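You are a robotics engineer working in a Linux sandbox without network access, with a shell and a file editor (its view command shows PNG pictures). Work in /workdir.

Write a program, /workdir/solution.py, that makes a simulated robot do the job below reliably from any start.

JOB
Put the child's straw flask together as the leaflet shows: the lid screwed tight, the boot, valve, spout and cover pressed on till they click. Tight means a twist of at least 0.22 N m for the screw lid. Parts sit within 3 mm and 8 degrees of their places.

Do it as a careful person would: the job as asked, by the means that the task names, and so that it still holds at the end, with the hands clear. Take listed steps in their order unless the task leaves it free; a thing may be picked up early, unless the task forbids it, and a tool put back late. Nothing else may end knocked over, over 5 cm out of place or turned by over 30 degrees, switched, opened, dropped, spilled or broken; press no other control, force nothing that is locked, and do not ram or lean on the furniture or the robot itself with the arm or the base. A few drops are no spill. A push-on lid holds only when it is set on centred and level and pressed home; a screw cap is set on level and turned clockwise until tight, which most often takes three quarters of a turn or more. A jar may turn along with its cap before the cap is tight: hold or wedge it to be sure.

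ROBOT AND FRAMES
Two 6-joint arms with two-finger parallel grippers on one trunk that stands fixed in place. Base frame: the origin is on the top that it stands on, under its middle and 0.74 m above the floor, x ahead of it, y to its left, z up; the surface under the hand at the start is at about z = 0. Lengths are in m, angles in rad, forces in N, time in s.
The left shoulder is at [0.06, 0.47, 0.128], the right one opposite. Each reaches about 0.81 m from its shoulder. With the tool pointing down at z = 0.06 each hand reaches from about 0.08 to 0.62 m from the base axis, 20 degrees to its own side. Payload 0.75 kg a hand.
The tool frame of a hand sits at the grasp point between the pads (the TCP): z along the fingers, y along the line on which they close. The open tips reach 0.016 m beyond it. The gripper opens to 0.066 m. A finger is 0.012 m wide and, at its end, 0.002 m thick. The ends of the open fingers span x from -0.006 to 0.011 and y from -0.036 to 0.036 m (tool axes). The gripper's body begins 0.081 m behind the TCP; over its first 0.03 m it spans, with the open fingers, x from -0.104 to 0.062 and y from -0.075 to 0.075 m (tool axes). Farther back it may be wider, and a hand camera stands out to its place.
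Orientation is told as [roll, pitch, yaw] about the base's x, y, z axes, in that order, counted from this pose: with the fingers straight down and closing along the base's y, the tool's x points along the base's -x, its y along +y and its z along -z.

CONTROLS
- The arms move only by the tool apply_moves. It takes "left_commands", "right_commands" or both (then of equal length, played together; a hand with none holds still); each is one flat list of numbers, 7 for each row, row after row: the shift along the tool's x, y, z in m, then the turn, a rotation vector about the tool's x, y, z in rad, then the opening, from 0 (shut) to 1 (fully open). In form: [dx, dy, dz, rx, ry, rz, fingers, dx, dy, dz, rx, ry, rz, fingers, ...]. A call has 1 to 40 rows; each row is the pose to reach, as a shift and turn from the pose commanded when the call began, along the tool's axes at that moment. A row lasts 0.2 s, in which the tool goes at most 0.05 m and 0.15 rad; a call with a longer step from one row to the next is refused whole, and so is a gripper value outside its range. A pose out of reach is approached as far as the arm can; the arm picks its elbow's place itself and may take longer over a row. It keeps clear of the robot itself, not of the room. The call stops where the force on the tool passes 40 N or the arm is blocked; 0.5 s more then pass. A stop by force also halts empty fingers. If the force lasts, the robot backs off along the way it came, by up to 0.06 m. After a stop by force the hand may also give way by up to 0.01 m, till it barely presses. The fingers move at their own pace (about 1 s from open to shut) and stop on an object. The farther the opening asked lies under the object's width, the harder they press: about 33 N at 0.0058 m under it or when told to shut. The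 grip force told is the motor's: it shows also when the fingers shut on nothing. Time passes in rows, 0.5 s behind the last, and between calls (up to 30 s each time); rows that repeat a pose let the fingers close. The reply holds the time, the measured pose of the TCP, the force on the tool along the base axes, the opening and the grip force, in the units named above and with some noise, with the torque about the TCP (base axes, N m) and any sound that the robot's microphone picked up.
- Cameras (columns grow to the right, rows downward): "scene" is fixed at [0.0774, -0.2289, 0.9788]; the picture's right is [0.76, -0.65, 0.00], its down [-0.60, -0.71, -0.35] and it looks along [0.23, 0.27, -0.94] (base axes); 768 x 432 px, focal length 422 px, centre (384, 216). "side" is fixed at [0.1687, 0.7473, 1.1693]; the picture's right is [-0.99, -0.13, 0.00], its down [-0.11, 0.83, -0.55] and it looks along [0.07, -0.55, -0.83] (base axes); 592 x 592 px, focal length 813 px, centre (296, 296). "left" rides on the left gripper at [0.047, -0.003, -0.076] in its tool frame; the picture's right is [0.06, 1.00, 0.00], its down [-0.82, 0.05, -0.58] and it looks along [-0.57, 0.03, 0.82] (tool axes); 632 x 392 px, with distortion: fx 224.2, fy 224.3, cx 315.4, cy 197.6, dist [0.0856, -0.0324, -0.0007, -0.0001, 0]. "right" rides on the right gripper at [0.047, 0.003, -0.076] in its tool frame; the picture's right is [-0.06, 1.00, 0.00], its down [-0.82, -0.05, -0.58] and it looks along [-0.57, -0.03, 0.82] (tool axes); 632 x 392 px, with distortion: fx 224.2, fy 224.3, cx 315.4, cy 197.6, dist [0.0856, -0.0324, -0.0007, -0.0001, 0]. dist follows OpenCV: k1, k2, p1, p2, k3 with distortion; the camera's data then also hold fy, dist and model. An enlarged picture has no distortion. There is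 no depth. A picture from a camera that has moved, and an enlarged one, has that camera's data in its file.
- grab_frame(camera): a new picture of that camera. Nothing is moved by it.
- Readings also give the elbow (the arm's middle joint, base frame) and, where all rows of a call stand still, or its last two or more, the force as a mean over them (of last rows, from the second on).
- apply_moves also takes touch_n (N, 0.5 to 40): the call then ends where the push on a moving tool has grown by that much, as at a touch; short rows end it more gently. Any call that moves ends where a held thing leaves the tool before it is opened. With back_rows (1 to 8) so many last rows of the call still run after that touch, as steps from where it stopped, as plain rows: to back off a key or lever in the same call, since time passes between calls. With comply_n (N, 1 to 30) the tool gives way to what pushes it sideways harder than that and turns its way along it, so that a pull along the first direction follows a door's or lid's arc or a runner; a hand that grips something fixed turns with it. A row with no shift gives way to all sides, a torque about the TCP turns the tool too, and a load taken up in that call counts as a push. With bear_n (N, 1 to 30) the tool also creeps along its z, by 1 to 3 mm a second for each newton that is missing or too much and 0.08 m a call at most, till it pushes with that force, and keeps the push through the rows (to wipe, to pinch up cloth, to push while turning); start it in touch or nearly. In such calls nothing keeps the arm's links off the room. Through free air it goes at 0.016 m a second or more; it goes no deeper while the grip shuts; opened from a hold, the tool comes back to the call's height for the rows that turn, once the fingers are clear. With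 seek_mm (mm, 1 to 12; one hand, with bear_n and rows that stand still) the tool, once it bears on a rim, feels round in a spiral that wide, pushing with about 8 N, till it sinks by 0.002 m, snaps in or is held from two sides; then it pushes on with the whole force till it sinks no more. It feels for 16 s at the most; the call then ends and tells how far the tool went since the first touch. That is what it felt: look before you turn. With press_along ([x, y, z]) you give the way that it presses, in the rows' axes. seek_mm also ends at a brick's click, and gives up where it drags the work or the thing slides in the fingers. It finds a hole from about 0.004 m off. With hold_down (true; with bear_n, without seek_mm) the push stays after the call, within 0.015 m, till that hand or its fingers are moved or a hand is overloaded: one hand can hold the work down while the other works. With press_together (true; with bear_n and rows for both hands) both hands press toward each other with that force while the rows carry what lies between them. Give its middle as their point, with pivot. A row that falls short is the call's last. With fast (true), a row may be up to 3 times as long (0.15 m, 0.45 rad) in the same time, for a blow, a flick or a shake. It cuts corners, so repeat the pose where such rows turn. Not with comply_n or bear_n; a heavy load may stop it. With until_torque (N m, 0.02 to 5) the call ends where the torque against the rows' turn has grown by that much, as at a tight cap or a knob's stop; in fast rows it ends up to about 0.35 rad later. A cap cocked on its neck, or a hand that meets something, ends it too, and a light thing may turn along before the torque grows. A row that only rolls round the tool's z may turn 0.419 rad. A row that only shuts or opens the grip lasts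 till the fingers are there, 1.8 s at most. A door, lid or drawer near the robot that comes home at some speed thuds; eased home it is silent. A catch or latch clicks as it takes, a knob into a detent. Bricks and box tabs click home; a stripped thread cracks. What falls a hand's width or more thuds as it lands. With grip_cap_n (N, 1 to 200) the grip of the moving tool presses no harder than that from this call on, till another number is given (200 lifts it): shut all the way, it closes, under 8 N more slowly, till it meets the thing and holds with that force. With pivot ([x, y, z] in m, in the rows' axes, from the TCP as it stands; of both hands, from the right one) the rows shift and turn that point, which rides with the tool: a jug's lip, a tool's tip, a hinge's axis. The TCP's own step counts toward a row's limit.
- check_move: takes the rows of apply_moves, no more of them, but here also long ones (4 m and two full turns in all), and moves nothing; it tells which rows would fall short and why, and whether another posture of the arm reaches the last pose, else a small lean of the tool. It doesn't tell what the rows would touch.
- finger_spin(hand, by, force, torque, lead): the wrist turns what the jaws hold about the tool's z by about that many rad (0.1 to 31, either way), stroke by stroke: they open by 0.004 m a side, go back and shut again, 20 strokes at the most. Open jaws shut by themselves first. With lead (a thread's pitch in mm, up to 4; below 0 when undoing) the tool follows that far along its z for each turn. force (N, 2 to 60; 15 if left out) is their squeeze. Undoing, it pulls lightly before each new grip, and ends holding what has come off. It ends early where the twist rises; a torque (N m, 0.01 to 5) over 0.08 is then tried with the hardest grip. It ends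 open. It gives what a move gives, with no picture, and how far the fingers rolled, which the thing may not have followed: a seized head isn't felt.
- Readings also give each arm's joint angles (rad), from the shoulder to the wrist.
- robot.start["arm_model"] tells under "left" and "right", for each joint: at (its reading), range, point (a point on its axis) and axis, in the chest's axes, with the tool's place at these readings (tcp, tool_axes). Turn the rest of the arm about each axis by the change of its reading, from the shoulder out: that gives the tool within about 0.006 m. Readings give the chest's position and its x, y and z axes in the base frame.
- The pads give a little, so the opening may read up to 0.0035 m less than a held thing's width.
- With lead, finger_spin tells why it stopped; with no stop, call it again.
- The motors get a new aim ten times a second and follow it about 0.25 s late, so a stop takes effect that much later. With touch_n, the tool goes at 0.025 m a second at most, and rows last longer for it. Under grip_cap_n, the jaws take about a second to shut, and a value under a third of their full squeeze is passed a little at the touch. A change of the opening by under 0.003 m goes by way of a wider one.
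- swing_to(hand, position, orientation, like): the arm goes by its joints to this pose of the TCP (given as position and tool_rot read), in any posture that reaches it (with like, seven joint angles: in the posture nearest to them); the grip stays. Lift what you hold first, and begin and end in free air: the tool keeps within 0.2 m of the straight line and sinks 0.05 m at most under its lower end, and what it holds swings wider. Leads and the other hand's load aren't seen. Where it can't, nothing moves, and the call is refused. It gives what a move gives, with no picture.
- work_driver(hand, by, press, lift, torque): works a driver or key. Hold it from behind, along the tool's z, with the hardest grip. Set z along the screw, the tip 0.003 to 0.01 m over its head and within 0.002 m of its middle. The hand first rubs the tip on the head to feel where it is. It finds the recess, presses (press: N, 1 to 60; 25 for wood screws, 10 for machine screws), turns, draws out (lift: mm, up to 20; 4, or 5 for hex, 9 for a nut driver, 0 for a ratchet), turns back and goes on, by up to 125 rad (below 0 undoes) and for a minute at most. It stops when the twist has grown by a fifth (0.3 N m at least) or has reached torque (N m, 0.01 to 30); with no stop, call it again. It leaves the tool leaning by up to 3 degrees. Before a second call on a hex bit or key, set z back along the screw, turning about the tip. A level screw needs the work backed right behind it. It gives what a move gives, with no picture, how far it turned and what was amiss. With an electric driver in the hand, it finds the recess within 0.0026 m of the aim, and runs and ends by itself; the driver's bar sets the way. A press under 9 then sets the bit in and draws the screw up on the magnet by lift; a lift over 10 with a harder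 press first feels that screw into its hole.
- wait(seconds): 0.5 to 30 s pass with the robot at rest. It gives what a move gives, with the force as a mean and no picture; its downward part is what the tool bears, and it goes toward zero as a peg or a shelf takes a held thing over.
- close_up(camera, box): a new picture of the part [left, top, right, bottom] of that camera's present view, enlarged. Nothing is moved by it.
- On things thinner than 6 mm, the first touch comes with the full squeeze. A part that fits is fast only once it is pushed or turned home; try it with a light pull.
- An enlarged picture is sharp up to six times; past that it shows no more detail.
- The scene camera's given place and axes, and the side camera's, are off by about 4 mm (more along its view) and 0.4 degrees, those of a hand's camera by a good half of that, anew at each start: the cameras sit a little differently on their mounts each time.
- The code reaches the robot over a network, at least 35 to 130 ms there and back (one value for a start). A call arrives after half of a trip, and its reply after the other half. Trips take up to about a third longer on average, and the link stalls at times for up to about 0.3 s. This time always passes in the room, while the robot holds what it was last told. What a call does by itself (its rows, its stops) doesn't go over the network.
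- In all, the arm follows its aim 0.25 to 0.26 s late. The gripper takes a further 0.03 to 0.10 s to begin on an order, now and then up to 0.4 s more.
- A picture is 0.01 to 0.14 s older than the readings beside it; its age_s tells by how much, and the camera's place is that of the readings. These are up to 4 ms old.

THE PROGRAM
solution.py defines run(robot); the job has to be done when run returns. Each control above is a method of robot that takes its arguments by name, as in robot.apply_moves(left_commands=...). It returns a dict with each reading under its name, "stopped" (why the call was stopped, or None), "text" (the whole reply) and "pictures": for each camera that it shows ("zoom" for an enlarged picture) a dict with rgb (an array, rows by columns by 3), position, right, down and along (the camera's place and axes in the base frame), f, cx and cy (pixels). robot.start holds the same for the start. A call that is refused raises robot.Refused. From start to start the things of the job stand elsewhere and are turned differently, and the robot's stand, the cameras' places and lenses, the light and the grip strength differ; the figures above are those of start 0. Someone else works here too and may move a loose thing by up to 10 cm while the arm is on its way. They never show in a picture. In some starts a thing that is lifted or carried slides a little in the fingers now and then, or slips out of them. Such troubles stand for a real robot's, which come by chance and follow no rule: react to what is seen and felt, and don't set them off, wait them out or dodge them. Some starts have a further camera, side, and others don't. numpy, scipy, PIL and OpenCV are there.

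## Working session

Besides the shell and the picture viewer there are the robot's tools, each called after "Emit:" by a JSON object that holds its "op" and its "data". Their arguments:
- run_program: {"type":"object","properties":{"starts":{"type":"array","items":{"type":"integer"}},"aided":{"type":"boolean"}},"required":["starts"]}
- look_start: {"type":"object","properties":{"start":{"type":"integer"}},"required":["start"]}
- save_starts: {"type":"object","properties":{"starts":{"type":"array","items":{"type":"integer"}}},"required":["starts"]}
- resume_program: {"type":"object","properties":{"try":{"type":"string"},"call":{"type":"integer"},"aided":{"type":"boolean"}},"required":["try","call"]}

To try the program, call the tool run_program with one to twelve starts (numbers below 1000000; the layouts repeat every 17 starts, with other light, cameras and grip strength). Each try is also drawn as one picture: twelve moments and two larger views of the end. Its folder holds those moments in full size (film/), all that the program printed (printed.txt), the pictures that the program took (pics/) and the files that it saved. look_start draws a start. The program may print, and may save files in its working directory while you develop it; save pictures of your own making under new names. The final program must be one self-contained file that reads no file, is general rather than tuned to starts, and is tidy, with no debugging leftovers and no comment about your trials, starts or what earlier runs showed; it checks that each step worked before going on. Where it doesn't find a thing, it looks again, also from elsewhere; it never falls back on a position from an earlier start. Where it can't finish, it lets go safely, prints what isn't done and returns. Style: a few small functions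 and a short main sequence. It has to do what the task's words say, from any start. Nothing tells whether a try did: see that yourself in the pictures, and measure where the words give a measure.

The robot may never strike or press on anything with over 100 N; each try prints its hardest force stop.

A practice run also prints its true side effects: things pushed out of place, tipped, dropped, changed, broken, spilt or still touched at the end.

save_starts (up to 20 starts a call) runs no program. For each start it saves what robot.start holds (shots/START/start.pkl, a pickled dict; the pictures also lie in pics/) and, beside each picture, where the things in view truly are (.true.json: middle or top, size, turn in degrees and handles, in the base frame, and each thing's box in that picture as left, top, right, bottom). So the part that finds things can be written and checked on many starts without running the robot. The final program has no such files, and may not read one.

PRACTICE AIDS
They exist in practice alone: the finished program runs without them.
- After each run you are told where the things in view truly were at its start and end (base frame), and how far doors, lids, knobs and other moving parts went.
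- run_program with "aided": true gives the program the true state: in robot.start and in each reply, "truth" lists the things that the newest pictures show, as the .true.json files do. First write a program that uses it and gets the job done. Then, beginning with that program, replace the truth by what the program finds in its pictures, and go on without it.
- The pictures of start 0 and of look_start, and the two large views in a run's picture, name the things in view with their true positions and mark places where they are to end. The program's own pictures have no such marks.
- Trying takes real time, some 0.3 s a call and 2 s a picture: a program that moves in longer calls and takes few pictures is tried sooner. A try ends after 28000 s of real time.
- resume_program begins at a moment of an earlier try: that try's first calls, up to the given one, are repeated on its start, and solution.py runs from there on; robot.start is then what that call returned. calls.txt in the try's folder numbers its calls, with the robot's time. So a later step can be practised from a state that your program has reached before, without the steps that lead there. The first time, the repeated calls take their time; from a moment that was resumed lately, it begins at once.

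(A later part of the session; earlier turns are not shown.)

```bash
cd /workdir && ls . src dev && wc -l src/*.py && cat dev/full.py dev/harness.py dev/tr.py dev/build.py
```

```text
.:
dev
mont.py
pics
runs
shots
solution.py
src
start0
tmp

dev:
__pycache__
base.py
build.py
bundle.py
bundle2.py
data.py
dbg.py
flask.py
full.py
harness.py
prof.py
tr.py
v2.py
vis.py
x1.py

src:
a_head.py
b_shapes.py
c_vision.py
d_arm.py
e_hand.py
f_room.py
g_find.py
h_plan.py
i_steps.py
   62 src/a_head.py
  166 src/b_shapes.py
  237 src/c_vision.py
  160 src/d_arm.py
  136 src/e_hand.py
   99 src/f_room.py
   81 src/g_find.py
  147 src/h_plan.py
  468 src/i_steps.py
 1556 total
import sys,os; sys.path.insert(0,'/workdir/dev')
from harness import harness
import flask
def run(robot): harness(robot,flask.run)
"""dev harness: logs every call, sends prints to out.txt"""
import sys,pickle,traceback,numpy as np,time
from base import Rec
import tr
np.set_printoptions(precision=2,suppress=True,linewidth=200)
def harness(robot,fn):
    rb=Rec(robot); rb.offset=0; tr.RB[0]=rb; so=sys.stdout; sys.stdout=open('out.txt','w',buffering=1); t=time.time()
    try: fn(rb); tr.truth(); print('END %d calls %.0f s real %.0f cpu'%(len(rb.log),time.time()-t,time.process_time()))
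    except Exception: traceback.print_exc(file=sys.stdout); print(traceback.format_exc()[-200:],file=so)
    finally: rb.save(); sys.stdout.close(); sys.stdout=so
"""dev tracing: compact log lines, overlays, checkpoints"""
import numpy as np,os,pickle,time,sys,traceback
from PIL import Image
from dbg import draw
from prof import SHORT,true_base
N=[0]; SAVE=[True]; KEEP=[.75]; RB=[None]; MISS=[]
def c(): return 'c%d'%(len(RB[0].log)-1+RB[0].offset) if RB[0] else ''
def mm(v,d=1): return str((np.asarray(v)*1e3).round(d).tolist()).replace(' ','')
def overlay(pic,part,o,R,veil,found,args):
    N[0]+=1
    if SAVE[0]:
        os.makedirs('v',exist_ok=True); Image.fromarray(draw(pic,part.shape,o,R,veil)).save('v/%03d.jpg'%N[0],quality=85)
        if found<KEEP[0] and args:
            slim={k:v for k,v in pic.items() if k in('rgb','f','fy','cx','cy','dist','position','right','down','along')}
            if veil: keep=veil.pic; veil.pic=slim
            pickle.dump((slim,part.shape,part.o,part.R,*args,veil),open('v/%03d.pkl'%N[0],'wb'))
            if veil: veil.pic=keep
def truth(*names):
    rb=RB[0]
    if not rb or 'truth' not in rb.start: return
    T={SHORT.get(t['name'],t['name']):t for t in rb.grab_frame(camera='scene')['truth']}
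    for n in names or [n for n in T if n in SHORT.values()]:
        if n in T: t=T[n]; print('   truth',n,mm(t['centre'],0),'yaw',t['yaw'],'tilt',t['tilt'],'foot',t['foot_top_z'][0])
def arm(h):
    r=h.robot.last; return 'F%s T%s open %.1f grip %.0f %s %s'%(h.force.tolist(),h.torque.tolist(),h.opening*1e3,r[h.side+'_finger_force'],h.heard,(h.stopped or '')[:70])
def trace(kind,*a):
    if kind=='miss': MISS.append(a[0]); return
    if MISS: print('  settle x%d last %s'%(len(MISS),mm(MISS[-1]))); MISS.clear()
    if kind in('look','hold'):
        hand,part,pic,veil,found,o,R,spread,ds,lean=a; overlay(pic,part,o,R,veil,found,(spread,ds,lean))
        ch=np.r_[o-part.o,np.cross(part.R[:,2],R[:,2])[:2]]
        print(' %s#%d %s %s %s %.2f %s s%.0f'%(kind,N[0],c(),hand.side[0],part.name,found,mm(ch),spread*1e3),end='' if kind=='look' and found>=.6 else '\n')
    elif kind=='spot':
        cam,part,pic,veil,found,o,R,score=a; overlay(pic,part,o,R,veil,found,None)
        print(' spot#%d %s %s %s %.2f/%.2f at %s dz %.0f up %.1f'%(N[0],c(),getattr(cam,'side',None) or cam.name,part.name,found,score,mm(part.o[:2],0),(o[2]-part.o[2])*1e3,part.R[2,2]))
    elif kind=='chi': print(' chi %.1f'%a[0])
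    elif kind=='travel': print(' travel',c(),a[0].side[0],'need %.0f'%(a[1]*1e3)) if a[1]<.02 else 0
    elif kind=='found': pass
    elif kind=='shut': h=a[0]; R=h.pose()[1]; print(' SHUT',c(),h.side,a[1].name,mm(a[1].o,0),'pitch %.2f q6 %.1f'%(np.arccos(-R[2,2]),h.q[5]),arm(h))
    elif kind=='lower': print(' lower',c(),round(a[1],4),mm(a[2]),arm(a[0]))
    elif kind=='stroke': print(' stroke',c(),'%.2f q6 %.2f z %.1f'%(a[1],a[0].q[5],a[0].pose()[0][2]*1e3),arm(a[0]))
    elif kind=='trouble': print('!! TROUBLE',c(),[f'{f.name}:{f.lineno}' for f in traceback.extract_tb(sys.exc_info()[2])]); truth()
    elif kind=='step':
        job,name,args=a; truth(*[n for n in list(job.heights)[-1:]+['flask'] if n in job.heights]); rb=RB[0]
        print('== STEP',name,*args,c(),'t=%.0f'%rb.last['clock'],flush=True)
        things=job.hands+job.cameras
        for h in things: h.robot=None
        for h in job.hands: h.view=None
        os.makedirs('ck',exist_ok=True); pickle.dump((job,int(c()[1:])),open('ck/%s.pkl'%'_'.join([name,*args]),'wb'))
        for h in things: h.robot=rb
    elif kind=='site':
        if a[1] or trace.site!=mm(a[0],0): trace.site=mm(a[0],0); print(' site',trace.site,a[1])
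    else: print(' ',kind,*a)
trace.site=None
def load(path):
    job,RB[0].offset=pickle.load(open(path,'rb'))
    for h in job.hands+job.cameras: h.robot=RB[0]
    return job
import glob,re,sys
s=''.join(open(f).read() for f in sorted(glob.glob('/workdir/src/[a-z]_*.py'))).rstrip()+'\n'
open('/workdir/dev/flask.py','w').write(s.replace("\nUP = ","\nfrom tr import trace\nUP = ",1))
if 'final' in sys.argv: open('/workdir/solution.py','w').write(re.sub(r'(?m)^ *trace\(.*\n','',s))
```

```bash
cd /workdir && cat src/a_head.py src/b_shapes.py src/c_vision.py
```

```text
"""Assemble a child's straw flask: boot, flask, ring, seal, lid, straw, spout, valve, cover."""
from collections import namedtuple
from copy import copy

import cv2
import numpy as np
from scipy.spatial import ConvexHull
from scipy.spatial.transform import Rotation

UP = np.array([0., 0., 1.])
LEVEL = np.eye(3)


class Trouble(Exception):
    """A step did not work out."""


def unit(v):
    return v / (np.linalg.norm(v, axis=-1, keepdims=True) + 1e-15)


def turn(v):
    return Rotation.from_rotvec(v).as_matrix()


def angle(R):
    return Rotation.from_matrix(R).as_rotvec()


def ry(a):
    return np.array([[np.cos(a), 0, np.sin(a)], [0, 1, 0], [-np.sin(a), 0, np.cos(a)]])


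def rz(a):
    return np.array([[np.cos(a), -np.sin(a), 0], [np.sin(a), np.cos(a), 0], [0, 0, 1]])


def ramp(x, low, high):
    return np.clip((x - low) / (high - low), 0, 1)


def between(a, b):
    """The shortest rotation that takes the direction a to the direction b."""
    axis = np.cross(a, b) + [1e-8, 0, 0]
    return turn(unit(axis) * np.arctan2(np.linalg.norm(axis), a @ b))



def apart(a, b):
    """The distance between two points, seen from above."""
    return np.hypot(a[0] - b[0], a[1] - b[1])


def circle(radius, n):
    a = np.linspace(0, 2 * np.pi, n, endpoint=False)
    return radius * np.column_stack([np.cos(a), np.sin(a), 0 * a])


def block(xs, ys, zs):
    """Points 2 cm apart or closer that fill a box given in mm."""
    axes = [np.linspace(low, high, int(np.ceil((high - low) / 20)) + 1) / 1000 for low, high in (xs, ys, zs)]
    return np.stack(np.meshgrid(*axes), -1).reshape(-1, 3)

# ---------------------------------------------------------------- the parts

class Shape:
    """A turned body: stretches from (radius, height) to (radius, height), each with its colour."""

    def __init__(self, stretches, tints):
        self.stretches, self.tints = np.array(stretches), np.array([*tints, ''])
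        self.starts, self.steps = self.stretches[:, 0], self.stretches[:, 1] - self.stretches[:, 0]
        self.corners = np.unique(self.stretches.reshape(-1, 2).round(5), axis=0)
        self.radius, self.height = self.corners.max(0)
        outer = self.corners[ConvexHull(self.corners).vertices]
        self.hull = np.vstack([circle(r, 16) + z * UP for r, z in outer if r > 0])

    def topped(self, other, height):
        """This shape with another on it at this height, without what no view from above shows."""
        whole = Shape([*self.stretches, *(other.stretches + [0, height])], [*self.tints[:-1], *other.tints[:-1]])
        r, z = np.vstack([whole.starts + whole.steps * t for t in (.05, .5, .95)]).T
        eyes = np.array([(x, 0, .3) for x in (-.15, -.03, .03, .3, 1)])
        met = np.hstack([whole.hit(0 * UP, LEVEL, eye, unit(np.column_stack([r, 0 * r, z]) - eye))[1] for eye in eyes])
        keep = np.union1d(met[met >= 0], 0)
        return Shape(whole.stretches[keep], whole.tints[keep])

    def hit(self, o, R, eye, rays):
        """How far each ray from the eye goes to the part at (o, R), and the stretch it meets (-1: none)."""
        p, d = (eye - o) @ R, rays @ R
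        (r0, z0), (dr, dz) = self.starts.T, self.steps.T
        dz = np.where(abs(dz) < 1e-5, 1e-5, dz)
        s0, s1 = (p[2] - z0) / dz, d[:, 2:] / dz
        a0, a1 = r0 + dr * s0, dr * s1
        a = (d[:, :2] ** 2).sum(1)[:, None] - a1 * a1 + 1e-18
        b = (d[:, :2] @ p[:2])[:, None] - a0 * a1
        disc = b * b - a * (p[:2] @ p[:2] - a0 * a0)
        t = (np.sqrt(abs(disc)) * np.array([1, -1])[:, None, None] - b) / a
        t = np.where((disc > 0) & (t > 0) & (abs(s0 + s1 * t - .5) <= .5), t, 9.).min(0)
        return t.min(1), np.where(t.min(1) < 9, t.argmin(1), -1)

    def contours(self, o, R, eye, spacing):
        """Points and tangents on the part's circles and on the outlines of its walls."""
        e = (eye - o) @ R
        facing, rows = np.arctan2(e[1], e[0]), []
        for r, z in self.corners:
            n = int(np.clip(2 * np.pi * r / spacing, 16, 120)) * (r > 0)
            rows += [(facing + 2 * np.pi * k / n, r, z, 0, 1, 0) for k in range(n)]
        for (r, z), (dr, dz) in zip(self.starts, self.steps):
            c = (r + dr / dz * (e[2] - z)) / np.hypot(*e[:2]) if dz > 1e-4 else 2
            n = int(np.hypot(dr, dz) / spacing) * (abs(c) < 1)
            rows += [(facing + side * np.arccos(c), r + dr * (k + .5) / n, z + dz * (k + .5) / n, dr, 0, dz)
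                     for k in range(n) for side in (1, -1)]
        a, r, z, out, around, up = np.array(rows).T
        c, s = np.cos(a), np.sin(a)
        tangents = np.column_stack([out * c - around * s, out * s + around * c, up])
        return np.column_stack([r * c, r * s, z]) @ R.T + o, unit(tangents) @ R.T

    def edges(self, o, R, pic, veil=None, spacing=8):
        """The edges that pic would show: points, pixels, pixel normals and the colours on either side."""
        eye = pic['position']
        pixel = np.linalg.norm(o + R[:, 2] * self.height / 2 - eye) / pic['f']
        P, T = self.contours(o, R, eye, spacing * pixel)
        side = unit(np.cross(T, P - eye))
        (ta, a), (tb, b) = (self.hit(o, R, eye, unit(P + side * g - eye)) for g in (4e-5, -4e-5))
        plus, minus, n = self.tints[a], self.tints[b], unit(self.steps)
        seen = (abs(ta - tb) > .003) | ((n[a] * n[b]).sum(1) < .85) | (plus != minus)
        seen &= (np.maximum(ta, tb) > np.linalg.norm(P - eye, axis=1) - 6e-4) & (np.maximum(a, b) >= 0)
        seen &= in_view(pic, project(pic, P), 3)
        if veil:
            seen[seen] = ~veil(P[seen])
        P, T, side, plus, minus = (x[seen] for x in (P, T, side, plus, minus))
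        wide_plus, wide_minus = (self.tints[self.hit(o, R, eye, unit(P + side * g * spacing * pixel - eye))[1]] for g in (.6, -.6))
        uv = project(pic, P)
        N = unit(project(pic, P + T * 1e-4) - uv)[:, ::-1] * [1, -1]
        N *= np.sign(((project(pic, P + side * 1e-4) - uv) * N).sum(1))[:, None]
        return dict(P=P, uv=uv, N=N, plus=plus, minus=minus, border=(plus != minus) & (wide_plus == plus) & (wide_minus == minus))


def turned(*outline):
    """A shape from its outline as (radius, height) in mm, each run of corners led by its colour."""
    corners, tints = [], []
    for item in outline:
        if isinstance(item, str):
            tint = item
        else:
            corners.append(np.array(item) / 1000)
            tints.append(tint)
    return Shape(list(zip(corners, corners[1:])), tints[1:])


SHAPES = dict(
    boot=turned('dark', (0, 0), (30, 0), (31, 1), (31, 21.6), (30.6, 22), (29.4, 22), (27.9, 18.3), (27.9, 4), (0, 4)),
    flask=turned('teal', (0, 0), (26.5, 0), (27.5, .6), (27.5, 87.7), (26.5, 90), 'steel', (20.1, 90), (20.1, 104.1),
                 (21.2, 104.9), (21.2, 114), (20.1, 114.8), (20.1, 116), (18.5, 116), 'black', (18.5, 5), (0, 5)),
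    ring=turned('orange', (22.2, 0), (27.5, 0), (27.5, 9.3), (26.8, 10), (22.8, 10), (21.8, 9), (21.8, 1.1), (22.2, 0)),
    seal=turned('white', (7.3, 0), (15, 0), (16.9, 2), (16.9, 8.6), (21, 8.6), (21, 12), (8.8, 12), (7.3, 10), (7.3, 0)),
    lid=turned('yellow', (0, 0), (27, 0), (28, .9), (28, 24.3), (27.4, 25), (24.65, 25), (24.65, 30.5), (23.7, 32),
               (7.2, 32), (7.2, 37.4), (6.6, 38), (5.35, 38), (3.9, 35.3), (3.9, 20), (0, 20)),
    straw=turned('green', (0, 0), (2.6, 0), (3.6, 2), (3.6, 121.3), (7, 121.3), (7, 129), (6.2, 130), (2.4, 130),
                 (2.4, 100), (0, 100)),
    spout=turned('blue', (0, 0), (10.5, 0), (10.5, 16), (5.5, 21), (5, 31), (4, 33), (2, 33), (2, 20), (0, 20)),
    valve=turned('red', (0, 0), (6, 0), (6, 11), (5, 12), (0, 12)),
    cover=turned('orange', (0, 0), (27, 0), (28, .8), (28, 42), (26.8, 46), (0, 46)))
PEG = turned('yellow', (0, 0), (3, 0), (3, 5.5), (2, 6.5), (0, 6.5))
HOLDER = turned('wood', (0, 0), (42, 0), (42, 36), (0, 36))
LOOP = np.array([(x, y, 5) for x in (32, 38, 44, 50) for y in (-11, 11)] + [(56.5, y, 5) for y in (-5, 0, 5)]) / 1000
PEG_OFFSET, STRAW_FOOT = .017, .005

# For each part: the width and height at which it is gripped; and, over the table, the height of its
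# foot when it can first touch the rest of the flask, when it is let go, and when it is home.
Facts = namedtuple('Facts', 'width grip entry release seat clicks')
FACTS = dict(boot=Facts(.062, .011, 0, 0, 0, False),
             flask=Facts(.055, .065, .022, .004, .004, True),
             ring=Facts(.055, .008, .120, .095, .094, False),
             seal=Facts(.042, .011, .120, .116, .1115, False),
             lid=Facts(.056, .014, .124, .112, .112, False),
             straw=Facts(.014, .120, .144, .031, .0227, False),
             valve=Facts(.012, .009, .145, .138, .138, True),
             spout=Facts(.021, .011, .153, .138, .138, True),
             cover=Facts(.056, .027, .150, .131, .131, True))
TIGHT_LID = .106


class Part:
    """A thing with the place o of its foot and its axes R. A ring's loop, at its height, lies along R's x."""

    def __init__(self, name, o=0 * UP, R=LEVEL, shape=None):
        self.name, self.shape, self.facts = name, shape or SHAPES[name], FACTS.get(name)
        self.o, self.R, self.doubt = np.array(o, float), R, .006
        self.loop, self.peg = (0. if name == 'ring' else None), None

    def at(self, height):
        return self.o + self.R[:, 2] * height

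    def placed(self, o, R):
        twin = copy(self)
        twin.o, twin.R = np.array(o, float), R
        return twin

    def moved(self, p, R):
        return self.placed(p + R @ self.o, R @ self.R)

    def points(self):
        own = self.shape.hull if self.loop is None else np.vstack([self.shape.hull, LOOP + self.loop * UP])
        return own @ self.R.T + self.o

    def loop_posts(self):
        return [] if self.loop is None else [(x, y, .007, z + .005) for x, y, z in self.points()[-len(LOOP):]]

    def posts(self):
        """Upright cylinders (x, y, radius, top) that cover it."""
        top, length = self.points()[:, 2].max(), self.shape.height
        heights = np.linspace(0, length, int(apart(self.o, self.at(length)) / .012) + 1)
        return [(*self.at(height)[:2], self.shape.radius, top) for height in heights] + self.loop_posts()

    def upright(self):
        return self.R[2, 2] > .85


def stacked(heights, base):
    """The flask as far as it is put together: these parts at these heights, standing where base does."""
    stack = base.placed(base.o, base.R)
    stack.name, stack.shape, stack.loop = 'stack', SHAPES['boot'], heights.get('ring')
    for name, height in heights.items():
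        if name != 'valve':
            stack.shape = stack.shape.topped(SHAPES[name], height)
        if name == 'flask' or height == TIGHT_LID:
            stack.facts = FACTS[name]._replace(grip=height + FACTS[name].grip)
    return stack

# ---------------------------------------------------------------- seeing

HUES = dict(orange=(15, 13, .4), yellow=(43, 14, .62), red=(-2, 14, .5),      # hue, its spread, least saturation
            green=(118, 32, .3), teal=(175, 28, .22), blue=(218, 20, .5))
FINGER = np.array([(7.7, 0, 15.9), (7.7, 2, 15.9), (-2, 0, 15.9), (-2, 2, 15.9),      # one finger's corners, shut
                   (25.7, 6.5, -61), (25.7, 31, -61), (-26.7, 6.5, -61), (-26.7, 31, -61)]) / 1000


def project(pic, P):
    d = P - pic['position']
    z = np.maximum(d @ pic['along'], 1e-3)
    x, y = d @ pic['right'] / z, d @ pic['down'] / z
    k1, k2 = pic.get('dist', (0, 0))[:2]
    r2 = np.minimum(x * x + y * y, 3.)
    k = 1 + k1 * r2 + k2 * r2 * r2
    return np.stack([pic['cx'] + pic['f'] * x * k, pic['cy'] + pic.get('fy', pic['f']) * y * k], -1)


def in_view(pic, uv, margin):
    return (uv > margin).all(-1) & (uv < np.array(pic['rgb'].shape[1::-1]) - margin - 1).all(-1)


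def cropped(pic, scale=1, low=(0, 0), high=(None, None)):
    """The part of a picture between two corners, scaled."""
    part = {k: pic[k] for k in ('position', 'right', 'down', 'along', 'dist') if k in pic}
    return dict(part, f=pic['f'] * scale, fy=pic.get('fy', pic['f']) * scale,
                cx=(pic['cx'] - low[0]) * scale, cy=(pic['cy'] - low[1]) * scale,
                rgb=cv2.resize(pic['rgb'][low[1]:high[1], low[0]:high[0]], None, fx=scale, fy=scale, interpolation=cv2.INTER_AREA))


def layer(pic, tint):
    """How much each pixel has this tint, from 0 to 1; 'soft' is the smoothed picture itself."""
    if tint not in pic:
        im = cv2.GaussianBlur(pic['rgb'].astype(np.float32), (0, 0), .8)
        r, g, b = np.moveaxis(im, 2, 0)
        value = np.maximum(np.maximum(r, g), b)
        chroma = value - np.minimum(np.minimum(r, g), b)
        if tint in HUES:
            hue, spread, least = HUES[tint]
            off = abs((np.degrees(np.arctan2(1.732 * (g - b), 2 * r - g - b)) - hue + 180) % 360 - 180)
            im = ramp(off, spread + 6, spread - 2) * ramp(chroma / (value + 12) - least, -.1, .1) * ramp(chroma, 12, 25)
        elif tint in ('dark', 'white'):
            table = (value > .6 * np.percentile(value, 90)) & (chroma < .45 * value) | (value == value.max())
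            cool, light = (b + 3) / (r + 3), value / np.median(value[table])
            im = ramp(cool - np.median(cool[table]), 0, .11) * (ramp(light, .85, .65) if tint == 'dark' else ramp(light, .3, .5))
        elif tint in ('black', 'finger'):
            im = ramp(value, 65, 35) if tint == 'black' else ramp(value, 160, 70)
        elif tint != 'soft':
            im = 0 * value
        pic[tint] = im
    return pic[tint]


def search(pic, shape, o, R, spread, veil=None, depths=(1,)):
    """Slide the part's edges over the picture within spread of o; the best (score, place) at each depth."""
    eye, middle = pic['position'], o + R[:, 2] * shape.height / 2
    depth = (middle - eye) @ pic['along']
    small = cropped(pic, min(1, 60 / (pic['f'] / depth * 2 * max(shape.radius, .014))))
    im = layer(small, 'soft')
    g = cv2.Sobel(im, -1, 1, 0, scale=1 / 8) + 1j * cv2.Sobel(im, -1, 0, 1, scale=1 / 8)
    g = (g * g).sum(2)
    g = g / (abs(g) + .25 * (im.mean(2) + 10))
    tints = sorted(set(shape.tints) - {'', 'steel'})
    maps = [g.real, g.imag] + [layer(small, t) for t in tints]
    reach = int(spread * small['f'] / depth) + 1
    stack = np.dstack([cv2.GaussianBlur(m.astype(np.float32), (0, 0), 1) for m in maps])
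    stack = cv2.copyMakeBorder(stack, *[reach + 4] * 4, cv2.BORDER_CONSTANT)
    matches = []
    for k in depths:
        at = o + (middle - eye) * (k - 1)
        e = shape.edges(at, R, small, veil, 3)
        if e['border'].sum() < 8:
            continue
        low = e['uv'].min(0).astype(int) - 4
        size = e['uv'].max(0).astype(int) + 5 - low
        stamp = np.zeros((size[1], size[0], len(maps)), np.float32)
        weight = np.where(e['border'], 1, .4)
        facing = (e['N'] @ [1, 1j]) ** 2 * weight / weight.sum()
        marks = [(0, 0, facing.real), (1, 0, facing.imag)] + [
            (2 + i, side * 2.5, side * e['border'] * (1. * (e['plus'] == t) - (e['minus'] == t)) / e['border'].sum() / 2)
            for i, t in enumerate(tints) for side in (1, -1)]
        for channel, out, values in marks:
            u, v = (e['uv'] + out * e['N'] - low).astype(int).T
            np.add.at(stamp[..., channel], (v, u), values)
        window = stack[low[1] + 4:, low[0] + 4:][:size[1] + 2 * reach, :size[0] + 2 * reach]
        _, score, _, (u, v) = cv2.minMaxLoc(cv2.matchTemplate(window, stamp, cv2.TM_CCORR))
        matches.append((score, at + ((u - reach) * pic['right'] + (v - reach) * pic['down']) * depth * k / small['f']))
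    return sorted(matches, key=lambda match: -match[0])


def across(image, e, t):
    """The image along each edge point's normal, at the offsets t."""
    at = (e['uv'][:, None] + e['N'][:, None] * t[:, None] - .5).astype(np.float32)
    return cv2.remap(image, at[..., 0], at[..., 1], cv2.INTER_LINEAR, borderMode=cv2.BORDER_REPLICATE)


def offsets(pic, e, reach):
    """How far from each expected edge point the picture has an edge, and how much to trust it."""
    t = np.arange(-1.5 * reach - 1, 1.5 * reach + 1.01, .5)
    im = across(layer(pic, 'soft'), e, t)
    edge = np.linalg.norm(np.gradient(im, t, axis=1), axis=2) / np.sqrt(im.mean((1, 2)) + 10)[:, None]
    gain = np.exp(-.5 * (t / reach) ** 2) * np.ones_like(edge)
    for tint in set(e['plus']) | set(e['minus']):
        rise = np.gradient(across(layer(pic, tint), e, t), t, axis=1) * (1. * (e['plus'] == tint) - (e['minus'] == tint))[:, None]
        gain *= 1 + 20 * np.clip(rise, 0, .15) * (reach > 3)
    peaks = (edge[:, 1:-1] >= edge[:, :-2]) & (edge[:, 1:-1] >= edge[:, 2:])
    k, i = np.argmax((np.sqrt(edge) * gain)[:, 1:-1] * peaks, 1) + 1, np.arange(len(edge))
    a, b, c = edge[i, k - 1], edge[i, k], edge[i, k + 1]
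    return (t[k] + np.clip(.25 * (a - c) / np.minimum(a - 2 * b + c, -1e-9), -.5, .5),
            ramp(b, .2, 1) * peaks[i, k - 1] * np.where(e['border'], 1, .4))


def slopes(pic, e):
    """Pixels that each edge point moves along its normal for a shift of one metre along x, y and z."""
    return np.column_stack([((project(pic, e['P'] + d) - e['uv']) * e['N']).sum(1) / 1e-5 for d in np.eye(3) * 1e-5])


def fit(pic, shape, o, R, lean, veil=None, reaches=(14, 14, 10, 7, 5, 3, 3, 2, 2)):
    """Bend the pose (o, R) of a part onto the picture's edges; lean is how far its axis may be off.

    Gives the share of its outline that was found, its pose, and the information matrix of
    (shift of o, turn about R's x and y).
    """
    axis, prior = R[:, 2], np.diag(1 / np.array([.02, .02, .02, lean, lean]) ** 2)
    for reach in reaches:
        e = shape.edges(o, R, pic, veil)
        if e['border'].sum() < 12:
            return 0, o, R, prior
        off, trust = offsets(pic, e, reach)
        g = slopes(pic, e)
        J = np.column_stack([g, np.cross(e['P'] - o, g) @ R[:, :2]])
        back, x = np.r_[0, 0, 0, np.cross(R[:, 2], axis) @ R[:, :2]], np.zeros(5)
        for width in (1, .6, .4, .3):
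            weighted = J.T * trust / (1 + ((off - J @ x) / (reach * width)) ** 2) ** 2 / (reach / 2 + .5) ** 2
            x = np.linalg.solve(weighted @ J + prior, weighted @ off + prior @ back)
        o, R = o + x[:3], turn(R[:, :2] @ x[3:]) @ R
    found = (abs(off - J @ x) < 1.2) & (trust > .1)
    return np.average(found, weights=np.where(e['border'], 1, .2)), o, R, weighted @ J


def locate(pic, shape, o, R, spread, depth_spread, lean, veil=None):
    """Search for a part about (o, R), at several depths and leans if need be, and give the best fit."""
    middle = o + R[:, 2] * shape.height / 2
    depth = min((end - pic['position']) @ pic['along'] for end in (o, o + R[:, 2] * shape.height))
    steps, starts = int(np.clip(depth_spread / depth / .03, 1, 5)), []
    leans = [(0, 0)] + [(k * np.cos(a), k * np.sin(a)) for k in (.025, .06, .1) if k < 2.5 * lean for a in np.arange(6) * 1.047]
    best = 0, o, R, None
    for i, tilt in enumerate(leans):
        tilted = turn(R[:, :2] @ tilt) @ R
        matches = search(pic, shape, middle - tilted[:, 2] * shape.height / 2, tilted, spread, veil, 1.03 ** np.arange(-steps, steps + 1))
        for _, at in matches[:1]:
            matches += search(pic, shape, at, tilted, .003, veil, (.985, 1, 1.015))[:1]
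        starts = sorted(starts + [(*match, tilted) for match in matches], key=lambda start: -start[0])
        if i in (0, len(leans) - 1):
            for _, at, axes in starts[:1] + [(0, o, R)] * (i == 0) + starts[1:4]:
                best = max(best, fit(pic, shape, at, axes, lean, veil), key=lambda result: result[0])
                if best[0] > .85:
                    return best
            starts = []
    return best


class Veil:
    """A test for the points that a hand's fingers, at (p, R), or other parts hide in a picture."""

    def __init__(self, pic, parts, p=None, R=None, opening=0):
        self.pic, self.parts, self.covered = pic, parts, np.zeros(pic['rgb'].shape[:2], np.uint8)
        for side in (1, -1) if p is not None else ():
            hull = cv2.convexHull(project(pic, (FINGER + [0, opening / 2, 0]) * [1, side, 1] @ R.T + p).astype(np.int32))
            cv2.fillConvexPoly(self.covered, hull, 1)
            cv2.polylines(self.covered, [hull], True, 1, int(.025 * pic['f']))

    def __call__(self, P):
        pic, eye = self.pic, self.pic['position']
        u, v = np.clip(project(pic, P), 0, np.array(self.covered.shape[::-1]) - 1).astype(int).T
        hidden = self.covered[v, u] > 0
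        for part in self.parts:
            for way in (pic['right'], -pic['right'], pic['down'], -pic['down']):
                reach = part.shape.hit(part.o, part.R, eye, unit(P + way * .0008 - eye))[0]
                hidden |= reach < np.linalg.norm(P - eye, axis=1) - .001
        return hidden


def fingers_seen(pic, p, R, opening):
    """How far the fingers appear from where they are read, and the share of their outline found."""
    P, T, inside = [], [], []
    for side in (1, -1):
        corners = (FINGER + [0, opening / 2, 0]) * [1, side, 1] @ R.T + p
        for a, b, share in ((0, 2, .9), (2, 6, .35), (1, 5, .3)):
            for f in np.linspace(.1 * share, share, 10):
                P.append(corners[a] + f * (corners[b] - corners[a]))
                T.append(corners[b] - corners[a])
                inside.append(corners.mean(0))
    P, T, inside = np.array(P), np.array(T), np.array(inside)
    N = unit(project(pic, P + T * .01) - project(pic, P))[:, ::-1] * [1, -1]
    N *= np.sign(((project(pic, inside) - project(pic, P)) * N).sum(1))[:, None]
    shift = np.zeros(3)
    for reach in (10, 10, 7, 5, 3, 2, 2):
        e = dict(P=P + shift, uv=project(pic, P + shift), N=N, plus=np.full(len(P), 'finger'), minus=np.full(len(P), ''), border=True)
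        (off, trust), J = offsets(pic, e, reach), slopes(pic, e)
        weighted = J.T * trust / (1 + (off / reach) ** 2) ** 2
        shift += np.linalg.solve(weighted @ J + LEVEL / .003 ** 2, weighted @ off - shift / .003 ** 2)
    return shift, np.mean((abs(off) < .8) & (trust > .1))



def sample(pic, tint, P):
    """The tint at those of the points that are in view."""
    uv = project(pic, P)
    u, v = uv[in_view(pic, uv, 0)].astype(int).T
    return layer(pic, tint)[v, u]


def aim_loop(pic, part):
    """Turn the part about its axis so that its loop lies where the picture shows it."""
    def share(R):
        rod, beside = (sample(pic, 'orange', (LOOP * [1, k, 1] + part.loop * UP) @ R.T + part.o).sum() for k in (1, 1.7))
        return (rod - .5 * beside) / len(LOOP)

    best = max((part.R @ rz(a) for a in np.arange(0, 2 * np.pi, .06)), key=share)
    if share(best) > .45:
        part.R = best


def peg_scores(pic, stack, places, veil):
    """How much of the outline of the lid's peg the picture shows at each of these places."""
    scores = []
    for place in places:
        e = PEG.edges(stack.o + stack.R @ place, stack.R, pic, veil, 4)
        if len(e['P']) < 8:
            scores.append(np.nan)
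            continue
        im = across(layer(pic, 'soft'), e, np.arange(-2., 3))
        step = np.linalg.norm(im[:, 2:] - im[:, :-2], axis=2).max(1) / (im.mean((1, 2)) + 10)
        scores.append(np.mean(ramp(step, .02, .08)))
    return scores
```

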